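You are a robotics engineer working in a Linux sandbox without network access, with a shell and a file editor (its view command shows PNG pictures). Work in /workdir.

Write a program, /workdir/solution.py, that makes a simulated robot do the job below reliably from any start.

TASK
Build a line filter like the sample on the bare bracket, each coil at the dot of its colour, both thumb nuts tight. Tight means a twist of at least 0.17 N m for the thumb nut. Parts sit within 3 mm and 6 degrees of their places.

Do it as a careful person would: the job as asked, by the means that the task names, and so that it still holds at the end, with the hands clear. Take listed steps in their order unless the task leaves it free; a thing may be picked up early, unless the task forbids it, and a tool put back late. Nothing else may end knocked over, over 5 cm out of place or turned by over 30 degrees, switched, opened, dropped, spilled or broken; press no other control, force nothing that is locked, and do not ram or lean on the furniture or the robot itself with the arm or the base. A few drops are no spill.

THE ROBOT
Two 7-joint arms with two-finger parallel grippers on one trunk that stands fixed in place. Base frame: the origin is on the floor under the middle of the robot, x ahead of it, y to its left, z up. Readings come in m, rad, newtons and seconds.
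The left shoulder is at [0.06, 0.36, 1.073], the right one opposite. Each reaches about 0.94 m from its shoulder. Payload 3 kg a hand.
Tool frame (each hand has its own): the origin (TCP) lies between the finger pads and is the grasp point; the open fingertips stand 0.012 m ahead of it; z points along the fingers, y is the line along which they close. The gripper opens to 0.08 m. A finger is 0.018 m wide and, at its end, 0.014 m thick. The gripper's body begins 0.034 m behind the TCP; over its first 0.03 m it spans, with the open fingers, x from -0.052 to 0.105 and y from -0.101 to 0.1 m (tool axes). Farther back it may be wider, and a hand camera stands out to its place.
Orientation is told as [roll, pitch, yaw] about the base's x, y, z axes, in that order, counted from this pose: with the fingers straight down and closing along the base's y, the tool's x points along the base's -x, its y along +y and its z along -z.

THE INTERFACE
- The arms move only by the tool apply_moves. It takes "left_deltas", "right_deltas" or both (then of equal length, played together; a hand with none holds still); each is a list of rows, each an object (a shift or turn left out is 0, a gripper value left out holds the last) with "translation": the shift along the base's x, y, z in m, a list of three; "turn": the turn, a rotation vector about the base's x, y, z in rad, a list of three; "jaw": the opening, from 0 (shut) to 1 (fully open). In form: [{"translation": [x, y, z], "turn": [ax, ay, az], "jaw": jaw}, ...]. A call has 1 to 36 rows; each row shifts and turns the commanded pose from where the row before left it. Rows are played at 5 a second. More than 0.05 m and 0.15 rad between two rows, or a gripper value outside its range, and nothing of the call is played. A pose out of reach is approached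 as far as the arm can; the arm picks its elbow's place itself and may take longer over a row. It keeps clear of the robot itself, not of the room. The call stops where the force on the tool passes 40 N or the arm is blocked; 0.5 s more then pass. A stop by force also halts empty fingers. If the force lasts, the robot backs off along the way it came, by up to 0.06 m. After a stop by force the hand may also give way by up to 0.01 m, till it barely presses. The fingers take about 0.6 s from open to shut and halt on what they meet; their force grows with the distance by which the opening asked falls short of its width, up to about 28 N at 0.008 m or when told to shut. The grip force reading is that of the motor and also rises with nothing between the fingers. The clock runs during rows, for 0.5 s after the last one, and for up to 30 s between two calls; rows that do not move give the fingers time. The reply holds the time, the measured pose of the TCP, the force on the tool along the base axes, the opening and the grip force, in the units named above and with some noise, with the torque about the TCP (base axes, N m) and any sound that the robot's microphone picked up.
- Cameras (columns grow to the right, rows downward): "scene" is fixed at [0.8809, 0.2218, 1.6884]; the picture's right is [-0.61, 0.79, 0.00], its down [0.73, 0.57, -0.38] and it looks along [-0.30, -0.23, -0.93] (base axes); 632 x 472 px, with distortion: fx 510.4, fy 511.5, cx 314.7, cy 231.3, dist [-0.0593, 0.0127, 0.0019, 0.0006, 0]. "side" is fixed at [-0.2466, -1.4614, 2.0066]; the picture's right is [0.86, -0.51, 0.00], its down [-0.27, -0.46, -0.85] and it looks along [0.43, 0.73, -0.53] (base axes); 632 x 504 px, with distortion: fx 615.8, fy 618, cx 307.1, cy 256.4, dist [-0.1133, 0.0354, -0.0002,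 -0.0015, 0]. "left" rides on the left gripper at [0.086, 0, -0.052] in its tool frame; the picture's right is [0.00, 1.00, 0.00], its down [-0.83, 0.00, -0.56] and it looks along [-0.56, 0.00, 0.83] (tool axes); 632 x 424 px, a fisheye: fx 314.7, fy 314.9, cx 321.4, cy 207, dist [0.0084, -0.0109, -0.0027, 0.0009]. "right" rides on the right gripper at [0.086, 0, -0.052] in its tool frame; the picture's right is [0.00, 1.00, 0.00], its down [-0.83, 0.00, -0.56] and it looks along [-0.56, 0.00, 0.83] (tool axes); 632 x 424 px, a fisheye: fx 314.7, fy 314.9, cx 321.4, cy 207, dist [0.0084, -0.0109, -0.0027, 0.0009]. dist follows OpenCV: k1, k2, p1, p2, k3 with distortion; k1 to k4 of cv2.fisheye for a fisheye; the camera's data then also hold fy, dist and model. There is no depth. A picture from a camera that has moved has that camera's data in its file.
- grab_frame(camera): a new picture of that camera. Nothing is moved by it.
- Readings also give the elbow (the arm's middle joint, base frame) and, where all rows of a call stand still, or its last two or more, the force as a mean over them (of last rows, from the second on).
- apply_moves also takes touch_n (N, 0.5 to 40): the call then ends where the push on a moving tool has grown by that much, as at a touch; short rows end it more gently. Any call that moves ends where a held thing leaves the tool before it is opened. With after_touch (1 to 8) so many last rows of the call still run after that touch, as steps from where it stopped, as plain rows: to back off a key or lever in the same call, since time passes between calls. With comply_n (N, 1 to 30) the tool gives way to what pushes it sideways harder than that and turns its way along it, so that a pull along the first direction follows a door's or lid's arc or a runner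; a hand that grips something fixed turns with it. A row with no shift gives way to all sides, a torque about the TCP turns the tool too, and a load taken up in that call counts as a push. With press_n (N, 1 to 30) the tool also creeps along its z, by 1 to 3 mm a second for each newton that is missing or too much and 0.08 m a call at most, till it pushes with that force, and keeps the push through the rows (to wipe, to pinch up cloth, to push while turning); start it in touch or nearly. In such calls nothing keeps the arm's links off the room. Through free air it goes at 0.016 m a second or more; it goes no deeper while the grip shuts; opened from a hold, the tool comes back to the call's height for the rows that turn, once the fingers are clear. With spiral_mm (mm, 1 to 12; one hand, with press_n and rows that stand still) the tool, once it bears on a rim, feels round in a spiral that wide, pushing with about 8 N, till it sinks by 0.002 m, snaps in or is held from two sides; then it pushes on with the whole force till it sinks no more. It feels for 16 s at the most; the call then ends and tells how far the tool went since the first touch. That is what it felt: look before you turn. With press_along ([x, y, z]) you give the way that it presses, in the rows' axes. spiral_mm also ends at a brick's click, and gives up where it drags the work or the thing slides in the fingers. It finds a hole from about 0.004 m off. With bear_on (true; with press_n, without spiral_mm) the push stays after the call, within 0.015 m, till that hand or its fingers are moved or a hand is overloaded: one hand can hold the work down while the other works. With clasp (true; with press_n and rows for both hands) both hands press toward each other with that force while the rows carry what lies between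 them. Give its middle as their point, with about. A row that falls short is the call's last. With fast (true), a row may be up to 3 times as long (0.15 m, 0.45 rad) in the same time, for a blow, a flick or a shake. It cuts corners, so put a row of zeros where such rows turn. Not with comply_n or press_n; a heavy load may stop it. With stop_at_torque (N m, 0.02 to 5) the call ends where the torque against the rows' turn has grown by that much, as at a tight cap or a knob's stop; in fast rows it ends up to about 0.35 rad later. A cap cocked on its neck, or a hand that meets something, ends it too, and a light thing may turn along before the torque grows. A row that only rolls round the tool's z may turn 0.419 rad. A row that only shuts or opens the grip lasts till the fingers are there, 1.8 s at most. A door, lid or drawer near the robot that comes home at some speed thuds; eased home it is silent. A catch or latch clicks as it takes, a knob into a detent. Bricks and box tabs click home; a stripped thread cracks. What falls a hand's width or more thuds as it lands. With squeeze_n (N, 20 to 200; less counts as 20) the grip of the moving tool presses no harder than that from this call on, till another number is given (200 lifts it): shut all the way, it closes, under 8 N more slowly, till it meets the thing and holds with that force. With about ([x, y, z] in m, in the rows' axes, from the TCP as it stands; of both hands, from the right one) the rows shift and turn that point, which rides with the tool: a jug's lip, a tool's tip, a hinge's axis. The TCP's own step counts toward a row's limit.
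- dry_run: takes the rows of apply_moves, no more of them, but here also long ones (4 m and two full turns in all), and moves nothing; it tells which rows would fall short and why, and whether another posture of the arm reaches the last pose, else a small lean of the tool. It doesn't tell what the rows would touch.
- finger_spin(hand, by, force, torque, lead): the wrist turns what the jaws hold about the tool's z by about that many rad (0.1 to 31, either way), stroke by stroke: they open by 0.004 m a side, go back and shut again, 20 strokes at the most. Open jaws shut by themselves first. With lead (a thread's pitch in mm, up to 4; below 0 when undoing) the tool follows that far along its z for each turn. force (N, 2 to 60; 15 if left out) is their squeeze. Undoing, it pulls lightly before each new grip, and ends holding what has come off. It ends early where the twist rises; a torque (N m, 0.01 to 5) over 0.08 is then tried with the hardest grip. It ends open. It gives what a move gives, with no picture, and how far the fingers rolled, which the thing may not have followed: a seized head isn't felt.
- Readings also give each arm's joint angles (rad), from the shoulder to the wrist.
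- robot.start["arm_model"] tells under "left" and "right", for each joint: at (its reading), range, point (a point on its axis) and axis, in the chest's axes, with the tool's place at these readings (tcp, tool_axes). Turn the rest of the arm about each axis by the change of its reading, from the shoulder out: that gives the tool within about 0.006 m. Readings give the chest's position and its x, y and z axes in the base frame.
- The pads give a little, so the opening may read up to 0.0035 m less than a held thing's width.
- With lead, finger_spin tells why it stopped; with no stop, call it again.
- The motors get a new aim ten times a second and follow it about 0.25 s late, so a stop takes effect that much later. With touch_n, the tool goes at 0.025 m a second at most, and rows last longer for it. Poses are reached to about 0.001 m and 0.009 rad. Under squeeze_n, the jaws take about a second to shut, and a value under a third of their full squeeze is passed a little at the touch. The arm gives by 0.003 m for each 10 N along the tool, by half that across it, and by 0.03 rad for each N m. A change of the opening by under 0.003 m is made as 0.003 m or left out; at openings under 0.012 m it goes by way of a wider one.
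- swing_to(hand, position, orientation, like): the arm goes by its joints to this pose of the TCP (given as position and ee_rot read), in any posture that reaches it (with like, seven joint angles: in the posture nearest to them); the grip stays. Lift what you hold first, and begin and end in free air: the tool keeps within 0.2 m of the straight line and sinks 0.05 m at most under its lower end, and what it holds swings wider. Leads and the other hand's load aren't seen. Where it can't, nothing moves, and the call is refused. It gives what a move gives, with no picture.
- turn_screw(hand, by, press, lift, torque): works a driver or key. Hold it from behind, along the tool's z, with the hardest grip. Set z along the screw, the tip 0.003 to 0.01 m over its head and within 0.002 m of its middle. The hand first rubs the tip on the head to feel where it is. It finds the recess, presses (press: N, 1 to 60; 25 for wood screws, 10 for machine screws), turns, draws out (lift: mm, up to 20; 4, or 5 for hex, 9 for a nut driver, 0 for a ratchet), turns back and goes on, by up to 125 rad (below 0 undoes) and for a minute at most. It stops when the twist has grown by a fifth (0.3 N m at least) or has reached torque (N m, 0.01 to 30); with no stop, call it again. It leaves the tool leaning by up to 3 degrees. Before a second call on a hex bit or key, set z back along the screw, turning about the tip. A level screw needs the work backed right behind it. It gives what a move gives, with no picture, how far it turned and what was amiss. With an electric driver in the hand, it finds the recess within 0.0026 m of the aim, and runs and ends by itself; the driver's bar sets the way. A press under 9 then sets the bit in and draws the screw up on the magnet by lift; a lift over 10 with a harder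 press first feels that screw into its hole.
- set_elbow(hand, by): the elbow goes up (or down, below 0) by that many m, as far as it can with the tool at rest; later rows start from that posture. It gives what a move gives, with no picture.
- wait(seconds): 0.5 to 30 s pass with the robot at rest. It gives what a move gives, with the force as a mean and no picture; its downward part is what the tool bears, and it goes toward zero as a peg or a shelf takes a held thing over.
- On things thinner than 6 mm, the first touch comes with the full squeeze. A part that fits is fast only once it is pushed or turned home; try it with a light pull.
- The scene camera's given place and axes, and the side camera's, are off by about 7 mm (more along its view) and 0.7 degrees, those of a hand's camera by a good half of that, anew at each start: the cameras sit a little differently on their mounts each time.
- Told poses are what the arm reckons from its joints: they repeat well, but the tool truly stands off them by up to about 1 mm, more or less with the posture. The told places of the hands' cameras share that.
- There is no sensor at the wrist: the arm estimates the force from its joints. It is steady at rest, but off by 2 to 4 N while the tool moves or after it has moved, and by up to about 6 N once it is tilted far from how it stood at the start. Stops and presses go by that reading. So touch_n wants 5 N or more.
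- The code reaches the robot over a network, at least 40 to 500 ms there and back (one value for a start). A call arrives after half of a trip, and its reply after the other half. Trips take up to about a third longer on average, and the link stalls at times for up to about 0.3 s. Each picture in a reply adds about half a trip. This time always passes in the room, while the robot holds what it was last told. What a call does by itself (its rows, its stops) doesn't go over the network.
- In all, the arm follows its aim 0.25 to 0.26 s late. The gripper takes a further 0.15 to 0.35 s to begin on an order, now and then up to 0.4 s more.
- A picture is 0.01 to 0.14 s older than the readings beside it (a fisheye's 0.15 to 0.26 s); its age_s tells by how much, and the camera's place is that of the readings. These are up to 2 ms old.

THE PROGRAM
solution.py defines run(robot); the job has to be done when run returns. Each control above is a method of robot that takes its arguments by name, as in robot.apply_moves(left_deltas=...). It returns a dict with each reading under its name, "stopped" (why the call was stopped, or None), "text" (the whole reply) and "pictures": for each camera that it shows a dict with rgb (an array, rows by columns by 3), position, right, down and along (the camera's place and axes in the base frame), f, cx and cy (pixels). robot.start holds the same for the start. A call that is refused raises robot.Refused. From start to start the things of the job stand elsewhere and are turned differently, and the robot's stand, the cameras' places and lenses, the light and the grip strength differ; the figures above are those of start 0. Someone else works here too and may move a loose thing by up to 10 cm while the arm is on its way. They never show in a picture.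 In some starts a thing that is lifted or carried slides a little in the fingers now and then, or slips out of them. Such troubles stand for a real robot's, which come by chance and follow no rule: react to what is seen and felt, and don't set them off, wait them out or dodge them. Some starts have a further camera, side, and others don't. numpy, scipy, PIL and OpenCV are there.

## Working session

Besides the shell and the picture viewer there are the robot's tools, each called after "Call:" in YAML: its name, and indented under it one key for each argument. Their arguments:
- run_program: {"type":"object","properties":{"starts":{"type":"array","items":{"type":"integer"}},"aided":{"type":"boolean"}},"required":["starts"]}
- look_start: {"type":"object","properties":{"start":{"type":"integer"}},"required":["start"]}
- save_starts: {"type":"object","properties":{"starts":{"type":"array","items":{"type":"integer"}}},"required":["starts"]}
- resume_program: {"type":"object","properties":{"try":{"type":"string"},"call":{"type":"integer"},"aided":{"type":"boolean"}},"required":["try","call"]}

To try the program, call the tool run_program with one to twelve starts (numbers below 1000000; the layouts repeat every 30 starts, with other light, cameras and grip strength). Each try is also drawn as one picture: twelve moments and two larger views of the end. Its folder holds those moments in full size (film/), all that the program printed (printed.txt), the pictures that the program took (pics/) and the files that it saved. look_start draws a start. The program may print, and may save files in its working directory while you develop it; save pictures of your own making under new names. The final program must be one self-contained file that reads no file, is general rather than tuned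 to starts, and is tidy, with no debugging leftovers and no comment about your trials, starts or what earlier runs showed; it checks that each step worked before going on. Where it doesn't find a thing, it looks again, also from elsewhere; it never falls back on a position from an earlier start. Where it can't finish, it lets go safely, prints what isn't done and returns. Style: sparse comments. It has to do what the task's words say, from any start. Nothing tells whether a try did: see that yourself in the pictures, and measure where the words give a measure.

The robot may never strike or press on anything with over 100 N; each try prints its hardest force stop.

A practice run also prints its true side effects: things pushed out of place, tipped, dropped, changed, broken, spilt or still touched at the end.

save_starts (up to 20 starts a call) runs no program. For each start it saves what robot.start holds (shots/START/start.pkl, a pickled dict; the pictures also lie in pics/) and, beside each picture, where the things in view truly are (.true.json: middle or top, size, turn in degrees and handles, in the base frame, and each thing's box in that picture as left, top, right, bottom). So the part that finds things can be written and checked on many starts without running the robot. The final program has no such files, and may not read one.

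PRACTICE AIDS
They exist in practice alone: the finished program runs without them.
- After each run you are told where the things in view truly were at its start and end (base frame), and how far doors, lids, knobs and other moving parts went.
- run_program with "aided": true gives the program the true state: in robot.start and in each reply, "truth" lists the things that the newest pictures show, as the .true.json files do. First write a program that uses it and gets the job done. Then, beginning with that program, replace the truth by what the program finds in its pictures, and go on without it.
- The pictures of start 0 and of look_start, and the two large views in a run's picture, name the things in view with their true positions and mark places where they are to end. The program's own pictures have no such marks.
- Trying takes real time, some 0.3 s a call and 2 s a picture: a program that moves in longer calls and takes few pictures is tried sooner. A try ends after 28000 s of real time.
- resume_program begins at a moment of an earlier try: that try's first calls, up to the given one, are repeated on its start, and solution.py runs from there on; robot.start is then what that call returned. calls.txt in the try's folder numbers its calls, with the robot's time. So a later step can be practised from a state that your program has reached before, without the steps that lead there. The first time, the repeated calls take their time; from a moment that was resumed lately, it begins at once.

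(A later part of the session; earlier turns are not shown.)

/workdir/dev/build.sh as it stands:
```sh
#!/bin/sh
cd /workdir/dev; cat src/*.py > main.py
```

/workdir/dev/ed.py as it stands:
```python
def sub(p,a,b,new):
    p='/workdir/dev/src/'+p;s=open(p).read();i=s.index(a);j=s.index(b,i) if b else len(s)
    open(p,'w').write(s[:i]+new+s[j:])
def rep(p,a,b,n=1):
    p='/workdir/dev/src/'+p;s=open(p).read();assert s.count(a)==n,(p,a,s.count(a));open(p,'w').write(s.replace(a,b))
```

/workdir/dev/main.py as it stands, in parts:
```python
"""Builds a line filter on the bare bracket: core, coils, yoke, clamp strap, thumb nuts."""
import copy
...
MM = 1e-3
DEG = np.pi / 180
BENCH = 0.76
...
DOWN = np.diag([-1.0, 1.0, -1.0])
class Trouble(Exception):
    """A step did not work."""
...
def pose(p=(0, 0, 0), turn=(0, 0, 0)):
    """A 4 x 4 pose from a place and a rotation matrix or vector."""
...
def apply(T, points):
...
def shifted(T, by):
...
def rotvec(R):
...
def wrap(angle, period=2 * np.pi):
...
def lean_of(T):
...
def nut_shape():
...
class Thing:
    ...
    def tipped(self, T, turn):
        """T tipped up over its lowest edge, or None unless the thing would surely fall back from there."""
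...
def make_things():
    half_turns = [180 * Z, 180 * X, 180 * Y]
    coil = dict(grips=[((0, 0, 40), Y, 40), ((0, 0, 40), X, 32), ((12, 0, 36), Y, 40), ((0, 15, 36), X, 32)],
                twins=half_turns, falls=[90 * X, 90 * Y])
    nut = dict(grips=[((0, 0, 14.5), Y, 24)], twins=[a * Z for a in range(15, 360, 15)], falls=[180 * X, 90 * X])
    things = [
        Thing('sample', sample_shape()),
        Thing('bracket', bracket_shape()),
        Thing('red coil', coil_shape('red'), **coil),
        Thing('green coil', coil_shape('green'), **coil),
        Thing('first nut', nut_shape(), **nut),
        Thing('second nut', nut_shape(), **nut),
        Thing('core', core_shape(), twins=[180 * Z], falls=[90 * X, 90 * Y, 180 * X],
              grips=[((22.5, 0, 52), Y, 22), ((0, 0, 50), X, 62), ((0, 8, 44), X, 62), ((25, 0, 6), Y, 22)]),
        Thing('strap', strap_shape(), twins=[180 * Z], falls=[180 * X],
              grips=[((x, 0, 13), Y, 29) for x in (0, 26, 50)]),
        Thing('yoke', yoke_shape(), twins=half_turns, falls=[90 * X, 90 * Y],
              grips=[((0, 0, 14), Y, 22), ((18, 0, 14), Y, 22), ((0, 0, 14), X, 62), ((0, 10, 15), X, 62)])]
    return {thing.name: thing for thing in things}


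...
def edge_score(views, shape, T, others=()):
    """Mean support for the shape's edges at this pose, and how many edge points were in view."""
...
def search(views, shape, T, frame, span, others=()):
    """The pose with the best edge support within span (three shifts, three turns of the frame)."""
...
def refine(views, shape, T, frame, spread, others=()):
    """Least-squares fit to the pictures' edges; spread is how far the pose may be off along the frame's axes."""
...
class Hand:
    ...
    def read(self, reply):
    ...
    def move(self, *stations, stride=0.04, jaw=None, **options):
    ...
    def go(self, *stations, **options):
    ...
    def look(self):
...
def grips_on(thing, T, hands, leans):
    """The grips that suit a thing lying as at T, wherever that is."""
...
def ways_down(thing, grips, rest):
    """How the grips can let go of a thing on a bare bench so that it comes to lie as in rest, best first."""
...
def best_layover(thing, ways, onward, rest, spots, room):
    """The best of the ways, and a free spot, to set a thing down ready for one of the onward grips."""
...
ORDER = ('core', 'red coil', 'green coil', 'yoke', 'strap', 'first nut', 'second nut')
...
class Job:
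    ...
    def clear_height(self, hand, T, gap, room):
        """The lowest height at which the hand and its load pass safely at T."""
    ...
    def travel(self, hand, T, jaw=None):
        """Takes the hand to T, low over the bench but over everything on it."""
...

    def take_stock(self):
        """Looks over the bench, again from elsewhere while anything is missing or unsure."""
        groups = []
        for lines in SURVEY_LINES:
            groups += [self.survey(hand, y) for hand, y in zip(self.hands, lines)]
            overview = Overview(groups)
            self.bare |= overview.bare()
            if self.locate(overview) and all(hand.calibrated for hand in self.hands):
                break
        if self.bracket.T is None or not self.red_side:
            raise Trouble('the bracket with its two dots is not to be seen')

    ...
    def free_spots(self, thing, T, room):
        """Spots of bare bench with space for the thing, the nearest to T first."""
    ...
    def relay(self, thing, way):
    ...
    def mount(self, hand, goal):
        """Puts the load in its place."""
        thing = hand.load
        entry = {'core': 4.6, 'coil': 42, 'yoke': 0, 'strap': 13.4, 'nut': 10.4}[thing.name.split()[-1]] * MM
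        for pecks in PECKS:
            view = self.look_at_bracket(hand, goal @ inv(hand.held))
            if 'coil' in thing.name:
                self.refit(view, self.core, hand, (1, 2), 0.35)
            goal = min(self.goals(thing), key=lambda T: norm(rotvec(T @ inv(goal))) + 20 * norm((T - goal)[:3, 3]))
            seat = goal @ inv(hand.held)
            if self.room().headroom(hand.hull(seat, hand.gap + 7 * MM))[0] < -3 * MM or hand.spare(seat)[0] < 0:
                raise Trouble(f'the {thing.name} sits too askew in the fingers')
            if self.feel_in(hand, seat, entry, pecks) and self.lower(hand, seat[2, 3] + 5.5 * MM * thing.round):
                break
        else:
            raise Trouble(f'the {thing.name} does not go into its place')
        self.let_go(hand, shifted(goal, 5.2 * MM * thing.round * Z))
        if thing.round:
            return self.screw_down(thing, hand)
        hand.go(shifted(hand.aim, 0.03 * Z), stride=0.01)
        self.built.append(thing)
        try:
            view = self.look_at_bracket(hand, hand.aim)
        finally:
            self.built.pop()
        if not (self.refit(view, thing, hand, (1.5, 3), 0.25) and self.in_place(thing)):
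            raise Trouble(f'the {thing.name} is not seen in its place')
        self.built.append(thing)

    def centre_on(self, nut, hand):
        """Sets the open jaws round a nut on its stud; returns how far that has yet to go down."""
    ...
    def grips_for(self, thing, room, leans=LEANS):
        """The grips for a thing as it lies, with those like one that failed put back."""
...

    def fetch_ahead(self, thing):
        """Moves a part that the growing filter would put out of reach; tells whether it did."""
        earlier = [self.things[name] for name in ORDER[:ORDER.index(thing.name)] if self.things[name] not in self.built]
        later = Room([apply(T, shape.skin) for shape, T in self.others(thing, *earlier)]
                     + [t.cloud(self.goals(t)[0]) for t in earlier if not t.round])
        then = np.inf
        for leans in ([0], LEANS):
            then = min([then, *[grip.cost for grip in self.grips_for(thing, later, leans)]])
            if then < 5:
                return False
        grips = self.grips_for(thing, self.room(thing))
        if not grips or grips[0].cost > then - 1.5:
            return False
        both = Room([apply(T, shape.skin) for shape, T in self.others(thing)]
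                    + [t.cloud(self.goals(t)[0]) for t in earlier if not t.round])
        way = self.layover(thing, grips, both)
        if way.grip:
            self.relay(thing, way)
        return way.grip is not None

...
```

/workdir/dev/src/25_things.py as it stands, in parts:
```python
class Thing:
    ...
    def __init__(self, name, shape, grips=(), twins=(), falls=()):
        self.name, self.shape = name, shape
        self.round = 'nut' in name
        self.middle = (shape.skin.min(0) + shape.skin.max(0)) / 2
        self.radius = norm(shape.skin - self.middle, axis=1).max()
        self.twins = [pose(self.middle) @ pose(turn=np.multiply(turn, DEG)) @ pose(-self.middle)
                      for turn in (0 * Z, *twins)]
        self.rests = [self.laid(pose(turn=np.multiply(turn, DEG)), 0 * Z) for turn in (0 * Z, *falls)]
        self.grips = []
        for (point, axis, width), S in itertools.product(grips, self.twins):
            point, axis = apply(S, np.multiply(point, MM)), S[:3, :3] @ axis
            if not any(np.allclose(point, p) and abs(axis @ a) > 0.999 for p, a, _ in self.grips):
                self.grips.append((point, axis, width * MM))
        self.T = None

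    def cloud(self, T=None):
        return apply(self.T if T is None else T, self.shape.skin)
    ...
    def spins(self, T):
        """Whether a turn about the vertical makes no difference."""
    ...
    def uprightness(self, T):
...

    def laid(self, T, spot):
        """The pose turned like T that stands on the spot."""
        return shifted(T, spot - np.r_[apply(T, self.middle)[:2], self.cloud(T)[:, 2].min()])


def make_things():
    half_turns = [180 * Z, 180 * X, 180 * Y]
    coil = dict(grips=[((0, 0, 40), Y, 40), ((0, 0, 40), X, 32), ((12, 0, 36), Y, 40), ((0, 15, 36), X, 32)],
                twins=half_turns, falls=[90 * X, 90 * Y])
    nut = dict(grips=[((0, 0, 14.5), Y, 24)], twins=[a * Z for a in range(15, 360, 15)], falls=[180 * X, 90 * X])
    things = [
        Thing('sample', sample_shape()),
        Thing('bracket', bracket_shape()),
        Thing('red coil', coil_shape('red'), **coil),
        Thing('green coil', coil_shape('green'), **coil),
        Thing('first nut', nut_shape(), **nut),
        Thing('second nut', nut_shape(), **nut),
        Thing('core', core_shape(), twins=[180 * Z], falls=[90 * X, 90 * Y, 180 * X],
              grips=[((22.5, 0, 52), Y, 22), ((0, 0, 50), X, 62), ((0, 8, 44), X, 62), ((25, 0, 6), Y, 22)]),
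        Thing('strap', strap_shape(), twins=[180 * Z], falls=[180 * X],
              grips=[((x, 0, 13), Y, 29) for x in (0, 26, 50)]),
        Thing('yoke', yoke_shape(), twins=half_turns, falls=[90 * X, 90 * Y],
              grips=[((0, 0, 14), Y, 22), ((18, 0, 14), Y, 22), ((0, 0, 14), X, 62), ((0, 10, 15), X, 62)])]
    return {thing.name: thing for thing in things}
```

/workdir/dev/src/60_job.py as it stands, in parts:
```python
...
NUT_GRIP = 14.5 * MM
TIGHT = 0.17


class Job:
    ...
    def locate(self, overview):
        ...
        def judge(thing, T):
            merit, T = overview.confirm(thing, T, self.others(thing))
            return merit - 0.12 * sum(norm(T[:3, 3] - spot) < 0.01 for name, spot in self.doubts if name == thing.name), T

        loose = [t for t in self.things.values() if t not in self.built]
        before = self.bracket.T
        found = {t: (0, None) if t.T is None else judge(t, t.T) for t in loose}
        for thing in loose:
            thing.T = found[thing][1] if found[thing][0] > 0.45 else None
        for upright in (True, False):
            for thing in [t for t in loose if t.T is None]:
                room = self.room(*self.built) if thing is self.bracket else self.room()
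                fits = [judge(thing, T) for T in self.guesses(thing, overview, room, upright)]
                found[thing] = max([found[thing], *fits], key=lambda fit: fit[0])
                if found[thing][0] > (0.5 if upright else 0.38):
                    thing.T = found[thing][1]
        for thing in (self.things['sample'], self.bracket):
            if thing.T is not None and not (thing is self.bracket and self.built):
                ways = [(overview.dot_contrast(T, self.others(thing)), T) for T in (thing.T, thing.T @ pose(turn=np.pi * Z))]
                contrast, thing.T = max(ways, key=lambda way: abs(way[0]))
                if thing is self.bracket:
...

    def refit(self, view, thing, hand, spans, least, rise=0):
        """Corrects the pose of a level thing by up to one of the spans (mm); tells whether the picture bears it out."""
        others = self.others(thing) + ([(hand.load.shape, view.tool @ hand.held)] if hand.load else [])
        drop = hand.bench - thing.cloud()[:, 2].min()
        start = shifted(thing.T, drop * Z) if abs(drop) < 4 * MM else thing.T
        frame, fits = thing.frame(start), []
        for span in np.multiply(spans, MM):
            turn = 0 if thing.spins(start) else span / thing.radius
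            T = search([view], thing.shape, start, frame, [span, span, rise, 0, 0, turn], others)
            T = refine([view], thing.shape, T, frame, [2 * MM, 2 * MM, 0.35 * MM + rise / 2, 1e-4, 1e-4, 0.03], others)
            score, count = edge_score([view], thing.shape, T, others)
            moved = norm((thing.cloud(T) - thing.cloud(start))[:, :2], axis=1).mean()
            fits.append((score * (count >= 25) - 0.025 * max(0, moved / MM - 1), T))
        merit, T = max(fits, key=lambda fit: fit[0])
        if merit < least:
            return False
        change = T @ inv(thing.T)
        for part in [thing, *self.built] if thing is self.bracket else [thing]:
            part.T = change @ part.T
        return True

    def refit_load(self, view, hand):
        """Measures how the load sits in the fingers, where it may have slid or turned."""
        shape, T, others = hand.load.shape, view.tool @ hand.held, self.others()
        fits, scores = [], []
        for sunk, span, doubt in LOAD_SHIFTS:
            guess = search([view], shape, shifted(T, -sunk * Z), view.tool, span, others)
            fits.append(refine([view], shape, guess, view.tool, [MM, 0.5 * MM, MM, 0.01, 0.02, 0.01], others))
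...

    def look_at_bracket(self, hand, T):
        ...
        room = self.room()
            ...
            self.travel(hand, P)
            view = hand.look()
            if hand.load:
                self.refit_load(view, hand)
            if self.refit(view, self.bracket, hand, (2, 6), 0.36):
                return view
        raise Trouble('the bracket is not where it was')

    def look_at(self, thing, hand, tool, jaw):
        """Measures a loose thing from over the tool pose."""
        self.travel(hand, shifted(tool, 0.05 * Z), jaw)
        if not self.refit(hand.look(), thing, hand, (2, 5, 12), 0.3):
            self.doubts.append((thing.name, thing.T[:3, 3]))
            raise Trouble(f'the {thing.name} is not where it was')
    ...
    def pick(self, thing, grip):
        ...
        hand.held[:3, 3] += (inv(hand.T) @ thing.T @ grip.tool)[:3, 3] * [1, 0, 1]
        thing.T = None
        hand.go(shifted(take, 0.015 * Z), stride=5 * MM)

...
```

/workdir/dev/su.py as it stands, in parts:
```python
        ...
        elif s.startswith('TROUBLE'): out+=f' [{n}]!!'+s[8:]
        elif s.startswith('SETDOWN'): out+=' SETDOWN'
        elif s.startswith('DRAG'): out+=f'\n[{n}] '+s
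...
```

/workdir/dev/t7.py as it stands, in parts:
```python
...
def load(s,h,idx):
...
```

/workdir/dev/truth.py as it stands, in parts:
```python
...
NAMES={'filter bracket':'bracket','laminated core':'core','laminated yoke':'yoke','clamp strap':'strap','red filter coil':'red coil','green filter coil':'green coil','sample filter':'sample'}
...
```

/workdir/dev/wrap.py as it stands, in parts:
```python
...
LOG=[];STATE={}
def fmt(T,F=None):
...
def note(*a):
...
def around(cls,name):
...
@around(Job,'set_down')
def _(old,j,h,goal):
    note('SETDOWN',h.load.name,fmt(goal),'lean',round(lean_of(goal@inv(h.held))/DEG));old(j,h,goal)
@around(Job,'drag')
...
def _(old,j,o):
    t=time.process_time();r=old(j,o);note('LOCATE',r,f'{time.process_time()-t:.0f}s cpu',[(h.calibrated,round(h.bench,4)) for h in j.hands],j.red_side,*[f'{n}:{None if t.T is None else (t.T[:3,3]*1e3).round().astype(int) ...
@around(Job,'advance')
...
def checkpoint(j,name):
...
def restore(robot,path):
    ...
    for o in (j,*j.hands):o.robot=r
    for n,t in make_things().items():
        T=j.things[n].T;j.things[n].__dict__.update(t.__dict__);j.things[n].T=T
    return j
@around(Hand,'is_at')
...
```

```bash
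cd /workdir/dev; export OMP_NUM_THREADS=1; python3 - <<'E'
from ed import *
rep('25_things.py','''    coil = dict(grips=[((0, 0, 40), Y, 40), ((0, 0, 40), X, 32), ((12, 0, 36), Y, 40), ((0, 15, 36), X, 32)],
''','''    coil = dict(grips=[((0, 0, 40), Y, 40), ((0, 0, 40), X, 32), ((12, 0, 36), Y, 40), ((0, 15, 36), X, 32),
                       ((12, 0, 20), Z, 40), ((0, 16, 20), Z, 40)],
''')
rep('25_things.py','''((0, 8, 44), X, 62), ((25, 0, 6), Y, 22)]),''','''((0, 8, 44), X, 62), ((25, 0, 6), Y, 22),
                     ((0, 8, 7), Z, 14)]),''')
rep('25_things.py','''((0, 0, 14), X, 62), ((0, 10, 15), X, 62)])]''','''((0, 0, 14), X, 62), ((0, 10, 12), X, 62),
                     ((0, 10, 7), Z, 14)])]''')
rep('25_things.py','''        self.T = None
''','''        self.T = None
        self.handled = False
''')
rep('25_things.py','''    def laid(self, T, spot):''','''    def lies_alike(self, T, other):
        return (norm(apply(T, self.middle) - apply(other, self.middle)) < 0.01
                and abs(self.uprightness(T) - self.uprightness(other)) < 0.3)

    def laid(self, T, spot):''')
rep('60_job.py','''sum(norm(T[:3, 3] - spot) < 0.01 for name, spot in self.doubts if name == thing.name), T''','''sum(thing.lies_alike(T, doubt) for shape, doubt in self.doubts if shape is thing.shape), T''')
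rep('60_job.py','''self.doubts.append((thing.name, thing.T[:3, 3]))''','''self.doubts.append((thing.shape, thing.T))''',2)
rep('25_things.py','''    nut = dict(grips=[((0, 0, 14.5), Y, 24)], twins''','''    nut = dict(shape=nut_shape(), grips=[((0, 0, 14.5), Y, 24)],
               twins''')
rep('25_things.py',''' nut', nut_shape(), **nut)''',''' nut', **nut)''',2)
rep('60_job.py','''            for thing in [t for t in loose if t.T is None]:
                room = self.room(*self.built) if thing is self.bracket else self.room()
''','''            for thing in [t for t in loose if t.T is None or t.handled]:
                room = self.room(*self.built) if thing is self.bracket else self.room(thing)
''')
sub('60_job.py','    def refit(','    def refit_load','''    def fit_near(self, view, thing, start, hand, spans, rise=0):
        """Fits a thing within one of the spans (mm) of start; returns its edges' support and count, and the pose."""
        others = self.others(thing) + ([(hand.load.shape, view.tool @ hand.held)] if hand.load else [])
        drop = hand.bench - thing.cloud(start)[:, 2].min()
        start = shifted(start, drop * Z) if abs(drop) < 4 * MM else start
        frame, fits = thing.frame(start), []
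        for span in np.multiply(spans, MM):
            turn = 0 if thing.spins(start) else span / thing.radius
            T = search([view], thing.shape, start, frame, [span, span, rise, 0, 0, turn], others)
            T = refine([view], thing.shape, T, frame, [2 * MM, 2 * MM, 0.35 * MM + rise / 2, 1e-4, 1e-4, 0.03], others)
            score, count = edge_score([view], thing.shape, T, others)
            moved = norm((thing.cloud(T) - thing.cloud(start))[:, :2], axis=1).mean()
            fits.append((score * (count >= 25) - 0.025 * max(0, moved / MM - 1), score, count, T))
        return Fit(*max(fits, key=lambda fit: fit[0]))

    def refit(self, view, thing, hand, spans, least, rise=0):
        """Corrects the pose of a thing; tells whether the picture bears it out."""
        fit = self.fit_near(view, thing, thing.T, hand, spans, rise)
        if fit.merit < least:
            return False
        change = fit.T @ inv(thing.T)
        for part in [thing, *self.built] if thing is self.bracket else [thing]:
            part.T = change @ part.T
        return True

    def other_way_up(self, view, thing, hand):
        """Whether the picture shows the thing turned over rather than as it is taken to lie."""
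        over = thing.T @ pose(thing.middle) @ pose(turn=np.pi * X) @ pose(-thing.middle)
        if abs(thing.uprightness(over) - thing.uprightness(thing.T)) < 1:
            return False
        same, other = (self.fit_near(view, thing, T, hand, (2, 5)) for T in (thing.T, over))
        return (other.score - 0.25) * other.count > 1.1 * (same.score - 0.25) * same.count

''')
rep('60_job.py','''        if not self.refit(hand.look(), thing, hand, (2, 5, 12), 0.3):
''','''        view = hand.look()
        if not self.refit(view, thing, hand, (2, 5, 12), 0.3) or self.other_way_up(view, thing, hand):
''')
rep('60_job.py',"is not where it was')\n\n    # ---","does not lie where and how it was taken to')\n\n    # ---")
rep('60_job.py','''        thing.T = None
        hand.go(shifted(take''','''        thing.T, thing.handled = None, True
        hand.go(shifted(take''')
rep('60_job.py','''TIGHT = 0.17
''','''TIGHT = 0.17
Fit = namedtuple('Fit', 'merit score count T')
''')
E
sh build.sh; timeout 560 python3 t27.py | cut -c1-60
```

```text
0_start10 
0_start13 strap 0.72/142 0.51/166 | t nut 0.81/78 0.42/104 |
0_start17 strap 0.69/160 0.56/209 | strap 0.66/142 0.41/168 
0_start22 strap 0.79/160 0.44/201 | strap 0.78/142 0.47/168 
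0_start25 strap 0.69/142 0.46/162 | strap 0.68/142 0.46/168 
0_start27 strap 0.74/142 0.42/168 | t nut 0.86/79 0.47/105 |
0_start6 strap 0.77/142 0.43/168 | strap 0.78/142 0.45/168 |
0_start8 strap 0.69/142 0.49/166 | strap 0.69/142 0.47/168 |
4_start0 strap 0.76/142 0.53/166 | t nut 0.85/78 0.43/104 | 
4_start1 strap 0.66/142 0.38/168 | t nut 0.80/78 0.44/104 | 
4_start10 strap 0.71/142 0.47/168 | t nut 0.86/78 0.46/104
4_start11 strap 0.75/142 0.46/168 | t nut 0.82/78 0.44/104 |
4_start12 strap 0.79/142 0.55/166 | t nut 0.88/78 0.50/105 |
4_start2 strap 0.73/104 0.44/144 | t nut 0.86/79 0.42/104 | 
4_start4 strap 0.56/142 0.29/168 | t nut 0.83/78 0.45/104 | 
4_start5 strap 0.73/142 0.41/168 | t nut 0.81/78 0.43/104 | 
4_start7 
4_start9 strap 0.62/142 0.33/168 | t nut 0.82/79 0.43/106 | 
```

```bash
cd /workdir/dev; cat > harness.py <<'E'
"""dev: fault injection keyed by start number. 3000+: tip all things first; 4020+ (layout=(s-4020)%30): drop over the assembly"""
import re,os
from wrap import *
import wrap
S=int(re.search(r'start(\d+)',os.getcwd())[1]);rng=np.random.default_rng(S)
class Done(BaseException): pass
def tip_to(j,th,rest):
    room=j.room(th);G=j.grips_for(th,room)
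    onward=grips_on(th,shifted(rest,[.7,0,BENCH]),j.hands,[0,-.5,.5])
    w=best_layover(th,ways_down(th,G,rest),onward,rest,j.free_spots(th,th.T,room)[:60],room)
    if w.grip: note('INJECT tip',th.name,rest[2,:3].round());j.relay(th,w)
    else: note('INJECT none',th.name)
    return w.grip
if 3000<=S<4020:
    @around(Job,'fetch_ahead')
    def _(old,j,t):
        todo=STATE.setdefault('todo',[n for n in ORDER if n!='green coil'])
        if not todo: return old(j,t)
        while todo:
            n=todo.pop();th=j.things[n];k=len(todo)
            if th.T is None or th.uprightness(th.T)<.9: continue
            rest=th.rests[1+(S+k)%(len(th.rests)-1)]
            if n=='core' and S%3==0: rest=th.rests[1]
            if rest[2,2]<-.9 and n!='strap': tip_to(j,th,th.rests[2 if th.round else 1])
            tip_to(j,th,rest)
        for n in ORDER:
            if j.things[n].handled: j.things[n].T=None
        raise Trouble('INJECTED')
if S>=3000 and S<6000:
    @around(Job,'screw_down')
    def _(old,j,nut,h):
        note('left',j.centre_on(nut,h));h.go(shifted(h.aim,.03*Z),stride=.01);j.built.append(nut)
if 4020<=S<6000:
    @around(Job,'mount')
    def _(old,j,h,goal):
        th=h.load;k=ORDER.index(th.name);done=STATE.setdefault('dropped',set())
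        if k<(0,1,3,4,5,5)[S%6] or k in done: return old(j,h,goal)
        done.add(k);STATE['since']=0
        T=goal@inv(h.held);T=shifted(T,[*rng.normal(0,.022,2),0])
        T=shifted(T,(j.clear_height(h,T,h.gap,j.room())-T[2,3])*Z)
        way=(T-h.aim)[:3,3]*[1,1,0];way*=.05/norm(way)
        j.travel(h,shifted(T,-way));h.load=None
        h.move(shifted(T,way),stride=.025,jaw=h.gap+.012)
        note('INJECT drop',th.name);raise Trouble('INJECTED')
    @around(Job,'take_stock')
    def _(old,j):
        STATE['since']=STATE.get('since',0)+1
        if STATE['since']>STATE.get('patience',2): raise Done()
        return old(j)
@around(Job,'locate')
def _(old,j,o):
    r=old(j,o);seen={}
    for e in LOG[-8:]:
        for t in e['truth'] or []:
            if t['name'] in NAMES or t['name']=='thumb nut': seen[t['name'],tuple(t['centre'])]=t
    for t in seen.values():
        if t.get('tilt',0)>3 or t['foot_top_z'][0]>.762 and not any(norm(apply(b.T,b.middle)-t['centre'])<.004 for b in j.built): note('   TRUTH',t['name'],t['centre'],t['yaw'],t.get('tilt'),t['foot_top_z'])
    checkpoint(j,str(STATE['robot'].n+STATE.get('n0',0)))
    return r
def full(robot):
    try: wrap.full(robot)
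    except Done: pass
E
cat > sol_full.py <<'E'
import sys; sys.path.insert(0,'/workdir/dev')
import harness
def run(robot): harness.full(robot)
E
python3 - <<'E'
s=open('wrap.py').read()
s=s.replace("""def _(old,j,h,goal):
    note('SETDOWN',h.load.name,fmt(goal),'lean',round(lean_of(goal@inv(h.held))/DEG));old(j,h,goal)""","""def _(old,j,h,goal,tipped,*a):
    note('SETDOWN',h.load.name,f'L{lean_of(tipped@inv(h.held))/DEG:.0f} tip{norm(rotvec(tipped@inv(goal)))/DEG:.0f} up{h.load.uprightness(goal):.0f}',fmt(goal));old(j,h,goal,tipped,*a)
@around(Job,'other_way_up')
def _(old,j,v,th,h):
    r=old(j,v,th,h)
    if r: note(f'  #{v.idx} OTHERWAY',th.name)
    return r""")
s=s.replace("""    for n,t in make_things().items():
        T=j.things[n].T;j.things[n].__dict__.update(t.__dict__);j.things[n].T=T""","""    for n,t in make_things().items():
        o=j.things[n];t.T,t.handled=o.T,getattr(o,'handled',True);o.__dict__.update(t.__dict__)
    j.doubts=[]""")
open('wrap.py','w').write(s)
s=open('su.py').read()
s=s.replace("out+=' SETDOWN'","out+=' DOWN('+re.search(r'L\\d+ tip\\S+ up\\S+',s)[0]+')'\n        elif s.startswith('INJECT'): out+=f'\\n[{n}] '+s\n        elif s.startswith('TRUTH'): out+='\\n    '+s\n        elif s.startswith('set_down stop') and abs(float(s.strip(']').split()[-1]))>2.5: out+=' z'+s.strip(']').split()[-1]")
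open('su.py','w').write(s)
E
sed -i 's/    for n,t in j.things.items() if t not in j.built\]/&/' wrap.py; cp sol_full.py ../solution.py; python3 -c "
import main"
```

```text
(no output)
```

Call:
run_program:
  starts: [3016,3018,3019,3020,3021,3023,4044,4045,4046,4047,4048,4049]
  aided: true

```text
start 3016: the program ran to its end; ended at 2784 s after 955 calls; force stops 0; side effects: none; picture: runs/026_start3016/film.png
truly, at the start (base frame, m): filter bracket middle [0.686, 0.102, 0.81], turned 98.0 degrees; laminated core middle [0.798, -0.013, 0.788], turned 73.0 degrees; laminated yoke middle [0.741, -0.037, 0.767], turned -96.0 degrees; clamp strap middle [0.813, 0.128, 0.764], turned -79.0 degrees; red filter coil middle [0.647, -0.026, 0.78], turned -53.0 degrees; green filter coil middle [0.646, 0.365, 0.78], turned 147.0 degrees; thumb nut middle [0.651, -0.103, 0.766], turned -104.0 degrees; thumb nut middle [0.677, -0.157, 0.766], turned -88.0 degrees; sample filter middle [0.803, -0.162, 0.827], turned -87.0 degrees; choke core middle [0.906, 0.203, 0.778], turned -125.0 degrees; copper coil middle [0.902, 0.19, 0.778], turned -125.0 degrees; copper coil middle [0.916, 0.211, 0.778], turned -125.0 degrees
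truly, at the end (base frame, m): filter bracket middle [0.686, 0.102, 0.81], turned 98.0 degrees; laminated core middle [0.72, 0.238, 0.79], turned 13.0 degrees; laminated yoke middle [0.741, -0.037, 0.767], turned -96.0 degrees; clamp strap middle [0.79, 0.236, 0.764], turned 2.0 degrees; red filter coil middle [0.621, -0.156, 0.776], turned 172.0 degrees; green filter coil middle [0.646, 0.365, 0.78], turned 147.0 degrees; thumb nut middle [0.651, -0.103, 0.766], turned -104.0 degrees; thumb nut middle [0.677, -0.157, 0.766], turned -88.0 degrees
the core touched down too early; looking again
the core is not to be found; looking again
the core is not to be found; looking again
the core is not to be found; looking again
the core is not to be found; looking again
the core is not to be found; looking again
the core is not to be found; looking again
the core is not to be found; looking again
the core is not to be found; looking again
the core is not to be found; looking again
the core is not to be found; looking again
the core is not to be found; looking again
Not mounted: core, red coil, green coil, yoke, strap, first nut, second nut

start 3018: the program ran to its end; ended at 1149 s after 555 calls; force stops 0; side effects: none; picture: runs/026_start3018/film.png
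truly, at the start (base frame, m): filter bracket middle [0.614, 0.089, 0.81], turned -82.0 degrees; laminated core middle [0.642, 0.237, 0.788], turned -11.0 degrees; laminated yoke middle [0.759, -0.062, 0.767], turned -68.0 degrees; clamp strap middle [0.742, 0.035, 0.764], turned 142.0 degrees; red filter coil middle [0.619, -0.092, 0.78], turned 120.0 degrees; green filter coil middle [0.754, 0.139, 0.78], turned -1.0 degrees; thumb nut middle [0.641, -0.179, 0.766], turned 37.0 degrees; thumb nut middle [0.567, -0.211, 0.766], turned -59.0 degrees; sample filter middle [0.747, -0.21, 0.827], turned -94.0 degrees; copper coil middle [0.852, 0.14, 0.778], turned -125.0 degrees; choke core middle [0.856, 0.153, 0.778], turned -125.0 degrees
truly, at the end (base frame, m): filter bracket middle [0.614, 0.089, 0.81], turned -81.0 degrees; laminated core middle [0.614, 0.089, 0.804], turned -81.0 degrees; laminated yoke middle [0.614, 0.089, 0.839], turned 99.0 degrees; clamp strap middle [0.614, 0.089, 0.845], turned 98.0 degrees; red filter coil middle [0.611, 0.112, 0.81], turned -81.0 degrees; green filter coil middle [0.617, 0.065, 0.81], turned 99.0 degrees; thumb nut middle [0.606, 0.14, 0.86], turned -141.0 degrees; thumb nut middle [0.621, 0.039, 0.86], turned 121.0 degrees
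the red coil slipped out of the fingers; looking again
INJECTED; looking again
the core touched down too early; looking again
the core slipped out of the fingers; looking again
the right hand did not get through; looking again
the red coil does not lie where and how it was taken to; looking again
the right hand did not get through; looking again
the right hand did not get through; looking again
The filter is built and both nuts are tight.

start 3019: the program ran to its end; ended at 714 s after 357 calls; force stops 0; side effects: none; picture: runs/026_start3019/film.png
truly, at the start (base frame, m): filter bracket middle [0.666, 0.15, 0.81], turned -96.0 degrees; laminated core middle [0.708, 0.295, 0.788], turned 84.0 degrees; laminated yoke middle [0.796, -0.052, 0.767], turned 167.0 degrees; clamp strap middle [0.796, 0.052, 0.764], turned 30.0 degrees; red filter coil middle [0.715, -0.033, 0.78], turned 135.0 degrees; green filter coil middle [0.767, 0.169, 0.78], turned 106.0 degrees; thumb nut middle [0.652, -0.169, 0.766], turned -88.0 degrees; thumb nut middle [0.665, -0.118, 0.766], turned -16.0 degrees; sample filter middle [0.796, -0.201, 0.827], turned -91.0 degrees
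truly, at the end (base frame, m): filter bracket middle [0.666, 0.15, 0.81], turned -96.0 degrees; laminated core middle [0.666, 0.15, 0.804], turned -96.0 degrees; laminated yoke middle [0.666, 0.151, 0.839], turned -97.0 degrees; clamp strap middle [0.666, 0.151, 0.845], turned 84.0 degrees; red filter coil middle [0.669, 0.173, 0.81], turned 84.0 degrees; green filter coil middle [0.663, 0.126, 0.81], turned 84.0 degrees; thumb nut middle [0.671, 0.201, 0.86], turned 102.0 degrees; thumb nut middle [0.66, 0.099, 0.86], turned 143.0 degrees
the red coil slipped out of the fingers; looking again
INJECTED; looking again
the core slipped out of the fingers; looking again
The filter is built and both nuts are tight.

start 3020: the program ran to its end; ended at 1189 s after 544 calls; force stops 0; side effects: none; picture: runs/026_start3020/film.png
truly, at the start (base frame, m): filter bracket middle [0.682, 0.071, 0.81], turned -85.0 degrees; laminated core middle [0.677, 0.315, 0.788], turned -13.0 degrees; laminated yoke middle [0.695, -0.127, 0.767], turned -58.0 degrees; clamp strap middle [0.791, -0.011, 0.764], turned -113.0 degrees; red filter coil middle [0.628, -0.055, 0.78], turned 45.0 degrees; green filter coil middle [0.774, 0.123, 0.78], turned 165.0 degrees; thumb nut middle [0.617, -0.149, 0.766], turned 16.0 degrees; thumb nut middle [0.703, -0.236, 0.766], turned -120.0 degrees; sample filter middle [0.798, -0.212, 0.827], turned -90.0 degrees
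truly, at the end (base frame, m): filter bracket middle [0.682, 0.071, 0.81], turned -85.0 degrees; laminated core middle [0.682, 0.071, 0.804], turned 95.0 degrees; laminated yoke middle [0.683, 0.072, 0.839], turned 95.0 degrees; clamp strap middle [0.683, 0.071, 0.845], turned -85.0 degrees; red filter coil middle [0.68, 0.095, 0.81], turned 95.0 degrees; green filter coil middle [0.684, 0.047, 0.81], turned 95.0 degrees; thumb nut middle [0.687, 0.02, 0.86], turned 42.0 degrees; thumb nut middle [0.678, 0.122, 0.86], turned -32.0 degrees
INJECTED; looking again
the red coil does not lie where and how it was taken to; looking again
something is in the way of the right hand; looking again
something is in the way of the right hand; looking again
something is in the way of the right hand; looking again
the fingers got no good hold on the red coil; looking again
the fingers got no good hold on the red coil; looking again
The filter is built and both nuts are tight.

start 3021: the program ran to its end; ended at 928 s after 453 calls; force stops 0; side effects: none; picture: runs/026_start3021/film.png
truly, at the start (base frame, m): filter bracket middle [0.64, 0.046, 0.81], turned -92.0 degrees; laminated core middle [0.799, -0.021, 0.788], turned -115.0 degrees; laminated yoke middle [0.725, -0.062, 0.767], turned -116.0 degrees; clamp strap middle [0.754, 0.18, 0.764], turned -168.0 degrees; red filter coil middle [0.655, -0.088, 0.78], turned -131.0 degrees; green filter coil middle [0.659, 0.273, 0.78], turned -128.0 degrees; thumb nut middle [0.677, -0.177, 0.766], turned -102.0 degrees; thumb nut middle [0.727, -0.246, 0.766], turned 161.0 degrees; sample filter middle [0.81, -0.185, 0.827], turned -90.0 degrees
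truly, at the end (base frame, m): filter bracket middle [0.639, 0.046, 0.81], turned -92.0 degrees; laminated core middle [0.639, 0.046, 0.804], turned 89.0 degrees; laminated yoke middle [0.639, 0.046, 0.839], turned -92.0 degrees; clamp strap middle [0.639, 0.046, 0.845], turned -92.0 degrees; red filter coil middle [0.64, 0.07, 0.81], turned -91.0 degrees; green filter coil middle [0.639, 0.021, 0.81], turned 89.0 degrees; thumb nut middle [0.638, -0.005, 0.86], turned -91.0 degrees; thumb nut middle [0.641, 0.097, 0.86], turned 176.0 degrees
INJECTED; looking again
the core slipped out of the fingers; looking again
the right hand did not get through; looking again
the yoke slipped out of the fingers; looking again
the strap slipped out of the fingers; looking again
The filter is built and both nuts are tight.

start 3023: the program ran to its end; ended at 1192 s after 548 calls; force stops 0; side effects: none; picture: runs/026_start3023/film.png
truly, at the start (base frame, m): filter bracket middle [0.703, 0.143, 0.81], turned -84.0 degrees; laminated core middle [0.758, 0.321, 0.788], turned -66.0 degrees; laminated yoke middle [0.734, -0.124, 0.767], turned 84.0 degrees; clamp strap middle [0.833, 0.066, 0.764], turned -91.0 degrees; red filter coil middle [0.714, -0.05, 0.78], turned -6.0 degrees; green filter coil middle [0.824, 0.255, 0.78], turned 33.0 degrees; thumb nut middle [0.665, -0.079, 0.766], turned -74.0 degrees; thumb nut middle [0.779, -0.041, 0.766], turned -27.0 degrees; sample filter middle [0.821, -0.161, 0.827], turned -94.0 degrees
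truly, at the end (base frame, m): filter bracket middle [0.703, 0.142, 0.81], turned -84.0 degrees; laminated core middle [0.703, 0.142, 0.804], turned -84.0 degrees; laminated yoke middle [0.703, 0.143, 0.839], turned 96.0 degrees; clamp strap middle [0.703, 0.142, 0.845], turned -84.0 degrees; red filter coil middle [0.7, 0.166, 0.81], turned -84.0 degrees; green filter coil middle [0.706, 0.118, 0.81], turned -84.0 degrees; thumb nut middle [0.697, 0.193, 0.86], turned 154.0 degrees; thumb nut middle [0.708, 0.092, 0.86], turned 70.0 degrees
the strap slipped out of the fingers; looking again
INJECTED; looking again
the strap slipped out of the fingers; looking again
the green coil slipped out of the fingers; looking again
the first nut slipped out of the fingers; looking again
the first nut does not lie where and how it was taken to; looking again
the first nut slipped out of the fingers; looking again
The filter is built and both nuts are tight.

start 4044: the program ran to its end; ended at 1189 s after 517 calls; force stops 0; side effects: wj strap on the floor; picture: runs/026_start4044/film.png
truly, at the start (base frame, m): filter bracket middle [0.653, 0.09, 0.81], turned -84.0 degrees; laminated core middle [0.77, 0.105, 0.788], turned -93.0 degrees; laminated yoke middle [0.787, 0.01, 0.767], turned -41.0 degrees; clamp strap middle [0.67, 0.31, 0.764], turned 9.0 degrees; red filter coil middle [0.732, -0.089, 0.78], turned -10.0 degrees; green filter coil middle [0.822, 0.091, 0.78], turned 103.0 degrees; thumb nut middle [0.686, -0.176, 0.766], turned -173.0 degrees; thumb nut middle [0.72, -0.236, 0.766], turned 133.0 degrees; sample filter middle [0.81, -0.185, 0.827], turned -90.0 degrees
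truly, at the end (base frame, m): filter bracket middle [0.653, 0.09, 0.81], turned -84.0 degrees; laminated core middle [0.653, 0.09, 0.804], turned 97.0 degrees; laminated yoke middle [0.653, 0.09, 0.839], turned -84.0 degrees; clamp strap middle [0.419, 0.068, 0.004], turned -31.0 degrees; red filter coil middle [0.65, 0.115, 0.81], turned 97.0 degrees; green filter coil middle [0.656, 0.066, 0.81], turned -84.0 degrees; thumb nut middle [0.686, -0.176, 0.766], turned -173.0 degrees; thumb nut middle [0.72, -0.236, 0.766], turned 133.0 degrees
INJECTED; looking again
something is in the way of the right hand; looking again
INJECTED; looking again
something is in the way of the right hand; looking again
INJECTED; looking again
the strap is not to be found; looking again
the strap is not to be found; looking again

start 4045: the program ran to its end; ended at 1035 s after 460 calls; force stops 0; side effects: none; picture: runs/026_start4045/film.png
truly, at the start (base frame, m): filter bracket middle [0.729, 0.111, 0.81], turned 81.0 degrees; laminated core middle [0.693, 0.287, 0.788], turned -147.0 degrees; laminated yoke middle [0.829, 0.187, 0.767], turned -109.0 degrees; clamp strap middle [0.856, 0.062, 0.764], turned 96.0 degrees; red filter coil middle [0.736, -0.029, 0.78], turned -21.0 degrees; green filter coil middle [0.768, 0.265, 0.78], turned 128.0 degrees; thumb nut middle [0.724, -0.112, 0.766], turned -52.0 degrees; thumb nut middle [0.743, -0.196, 0.766], turned 156.0 degrees; sample filter middle [0.851, -0.164, 0.827], turned -97.0 degrees
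truly, at the end (base frame, m): filter bracket middle [0.729, 0.112, 0.81], turned 81.0 degrees; laminated core middle [0.729, 0.112, 0.804], turned -98.0 degrees; laminated yoke middle [0.829, 0.187, 0.767], turned -109.0 degrees; clamp strap middle [0.816, 0.343, 0.764], turned 83.0 degrees; red filter coil middle [0.726, 0.088, 0.81], turned 82.0 degrees; green filter coil middle [0.738, 0.164, 0.799], turned 98.0 degrees; thumb nut middle [0.724, -0.112, 0.766], turned -52.0 degrees; thumb nut middle [0.743, -0.196, 0.766], turned 156.0 degrees
INJECTED; looking again
the red coil does not go into its place; looking again
INJECTED; looking again
the green coil is not to be found; looking again
the green coil is not to be found; looking again

start 4046: the program ran to its end; ended at 812 s after 364 calls; force stops 0; side effects: wj strap on the floor; picture: runs/026_start4046/film.png
truly, at the start (base frame, m): filter bracket middle [0.656, 0.186, 0.81], turned -93.0 degrees; laminated core middle [0.782, 0.304, 0.788], turned 68.0 degrees; laminated yoke middle [0.771, 0.116, 0.767], turned 48.0 degrees; clamp strap middle [0.7, -0.091, 0.764], turned -89.0 degrees; red filter coil middle [0.715, 0.015, 0.78], turned 3.0 degrees; green filter coil middle [0.795, 0.218, 0.78], turned -44.0 degrees; thumb nut middle [0.647, 0.009, 0.766], turned -67.0 degrees; thumb nut middle [0.743, -0.036, 0.766], turned -91.0 degrees; sample filter middle [0.81, -0.035, 0.827], turned -90.0 degrees
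truly, at the end (base frame, m): filter bracket middle [0.656, 0.186, 0.81], turned -93.0 degrees; laminated core middle [0.656, 0.187, 0.804], turned -93.0 degrees; laminated yoke middle [0.657, 0.187, 0.839], turned 87.0 degrees; clamp strap middle [0.398, 0.158, 0.004], turned 38.0 degrees; red filter coil middle [0.657, 0.211, 0.81], turned -93.0 degrees; green filter coil middle [0.655, 0.163, 0.81], turned -93.0 degrees; thumb nut middle [0.647, 0.009, 0.766], turned -67.0 degrees; thumb nut middle [0.743, -0.036, 0.766], turned -91.0 degrees
truly, parts that move: ctrl key slides from 0 (shut) to 4 (open) mm: -0 at the start, -0 to -0 on the way, -0 at the end
INJECTED; looking again
INJECTED; looking again
the strap is not to be found; looking again
the strap is not to be found; looking again

start 4047: the program ran to its end; ended at 882 s after 418 calls; force stops 0; side effects: none; picture: runs/026_start4047/film.png
truly, at the start (base frame, m): filter bracket middle [0.675, 0.115, 0.81], turned -3.0 degrees; laminated core middle [0.69, 0.224, 0.788], turned 147.0 degrees; laminated yoke middle [0.84, -0.006, 0.767], turned -90.0 degrees; clamp strap middle [0.809, 0.208, 0.764], turned 112.0 degrees; red filter coil middle [0.629, 0.019, 0.78], turned 32.0 degrees; green filter coil middle [0.697, 0.336, 0.78], turned 172.0 degrees; thumb nut middle [0.692, -0.111, 0.766], turned 180.0 degrees; thumb nut middle [0.712, -0.156, 0.766], turned -165.0 degrees; sample filter middle [0.81, -0.135, 0.827], turned -90.0 degrees
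truly, at the end (base frame, m): filter bracket middle [0.675, 0.115, 0.81], turned -3.0 degrees; laminated core middle [0.675, 0.116, 0.804], turned -3.0 degrees; laminated yoke middle [0.675, 0.115, 0.839], turned -3.0 degrees; clamp strap middle [0.675, 0.115, 0.845], turned -3.0 degrees; red filter coil middle [0.651, 0.116, 0.81], turned 177.0 degrees; green filter coil middle [0.699, 0.114, 0.81], turned 177.0 degrees; thumb nut middle [0.64, 0.078, 0.78], turned 27.0 degrees; thumb nut middle [0.712, -0.156, 0.766], turned -165.0 degrees
the left hand did not get through; looking again
INJECTED; looking again
INJECTED; looking again
the first nut is not to be found; looking again
the first nut is not to be found; looking again

start 4048: the program ran to its end; ended at 306 s after 135 calls; force stops 0; side effects: none; picture: runs/026_start4048/film.png
truly, at the start (base frame, m): filter bracket middle [0.62, 0.161, 0.81], turned -87.0 degrees; laminated core middle [0.748, 0.042, 0.788], turned 48.0 degrees; laminated yoke middle [0.655, 0.291, 0.767], turned -52.0 degrees; clamp strap middle [0.733, 0.154, 0.764], turned -75.0 degrees; red filter coil middle [0.607, 0.022, 0.78], turned -178.0 degrees; green filter coil middle [0.707, 0.379, 0.78], turned 90.0 degrees; thumb nut middle [0.584, -0.063, 0.766], turned -173.0 degrees; thumb nut middle [0.645, -0.057, 0.766], turned -137.0 degrees; sample filter middle [0.76, -0.085, 0.827], turned -90.0 degrees; flat screwdriver middle [0.933, -0.07, 0.772], turned 5.0 degrees; hard disk middle [0.9, 0.045, 0.773], turned -84.0 degrees
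truly, at the end (base frame, m): filter bracket middle [0.62, 0.161, 0.81], turned -87.0 degrees; laminated core middle [0.62, 0.161, 0.804], turned 93.0 degrees; laminated yoke middle [0.655, 0.291, 0.767], turned -52.0 degrees; clamp strap middle [0.733, 0.154, 0.764], turned -75.0 degrees; red filter coil middle [0.619, 0.186, 0.81], turned -87.0 degrees; green filter coil middle [0.728, 0.264, 0.78], turned 84.0 degrees; thumb nut middle [0.584, -0.063, 0.766], turned -173.0 degrees; thumb nut middle [0.645, -0.057, 0.766], turned -137.0 degrees
the green coil does not lie where and how it was taken to; looking again
the left hand did not get through; looking again

start 4049: the program ran to its end; ended at 694 s after 324 calls; force stops 0; side effects: none; picture: runs/026_start4049/film.png
truly, at the start (base frame, m): filter bracket middle [0.598, 0.031, 0.81], turned -88.0 degrees; laminated core middle [0.684, -0.105, 0.788], turned 78.0 degrees; laminated yoke middle [0.59, -0.276, 0.767], turned -66.0 degrees; clamp strap middle [0.743, 0.0, 0.764], turned 23.0 degrees; red filter coil middle [0.616, -0.096, 0.78], turned -62.0 degrees; green filter coil middle [0.612, 0.168, 0.78], turned -88.0 degrees; thumb nut middle [0.636, -0.156, 0.766], turned -155.0 degrees; thumb nut middle [0.661, -0.237, 0.766], turned -83.0 degrees; copper coil middle [0.852, 0.09, 0.778], turned -125.0 degrees; choke core middle [0.856, 0.103, 0.778], turned -125.0 degrees; copper coil middle [0.866, 0.111, 0.778], turned -125.0 degrees; copper coil middle [0.865, 0.021, 0.778], turned -70.0 degrees; steel yoke middle [0.881, 0.085, 0.778], turned -125.0 degrees; choke core middle [0.865, 0.008, 0.778], turned -70.0 degrees; copper coil middle [0.873, -0.002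, 0.778], turned -70.0 degrees; steel yoke middle [0.894, 0.019, 0.778], turned -70.0 degrees
truly, at the end (base frame, m): filter bracket middle [0.598, 0.031, 0.81], turned -88.0 degrees; laminated core middle [0.599, 0.032, 0.804], turned 92.0 degrees; laminated yoke middle [0.598, 0.032, 0.839], turned -88.0 degrees; clamp strap middle [0.598, 0.032, 0.845], turned -88.0 degrees; red filter coil middle [0.598, 0.056, 0.81], turned -88.0 degrees; green filter coil middle [0.6, 0.008, 0.81], turned -88.0 degrees; thumb nut middle [0.604, 0.035, 0.856], turned 178.0 degrees; thumb nut middle [0.661, -0.237, 0.766], turned -83.0 degrees
INJECTED; looking again
the first nut is not to be found; looking again
the first nut is not to be found; looking again
```

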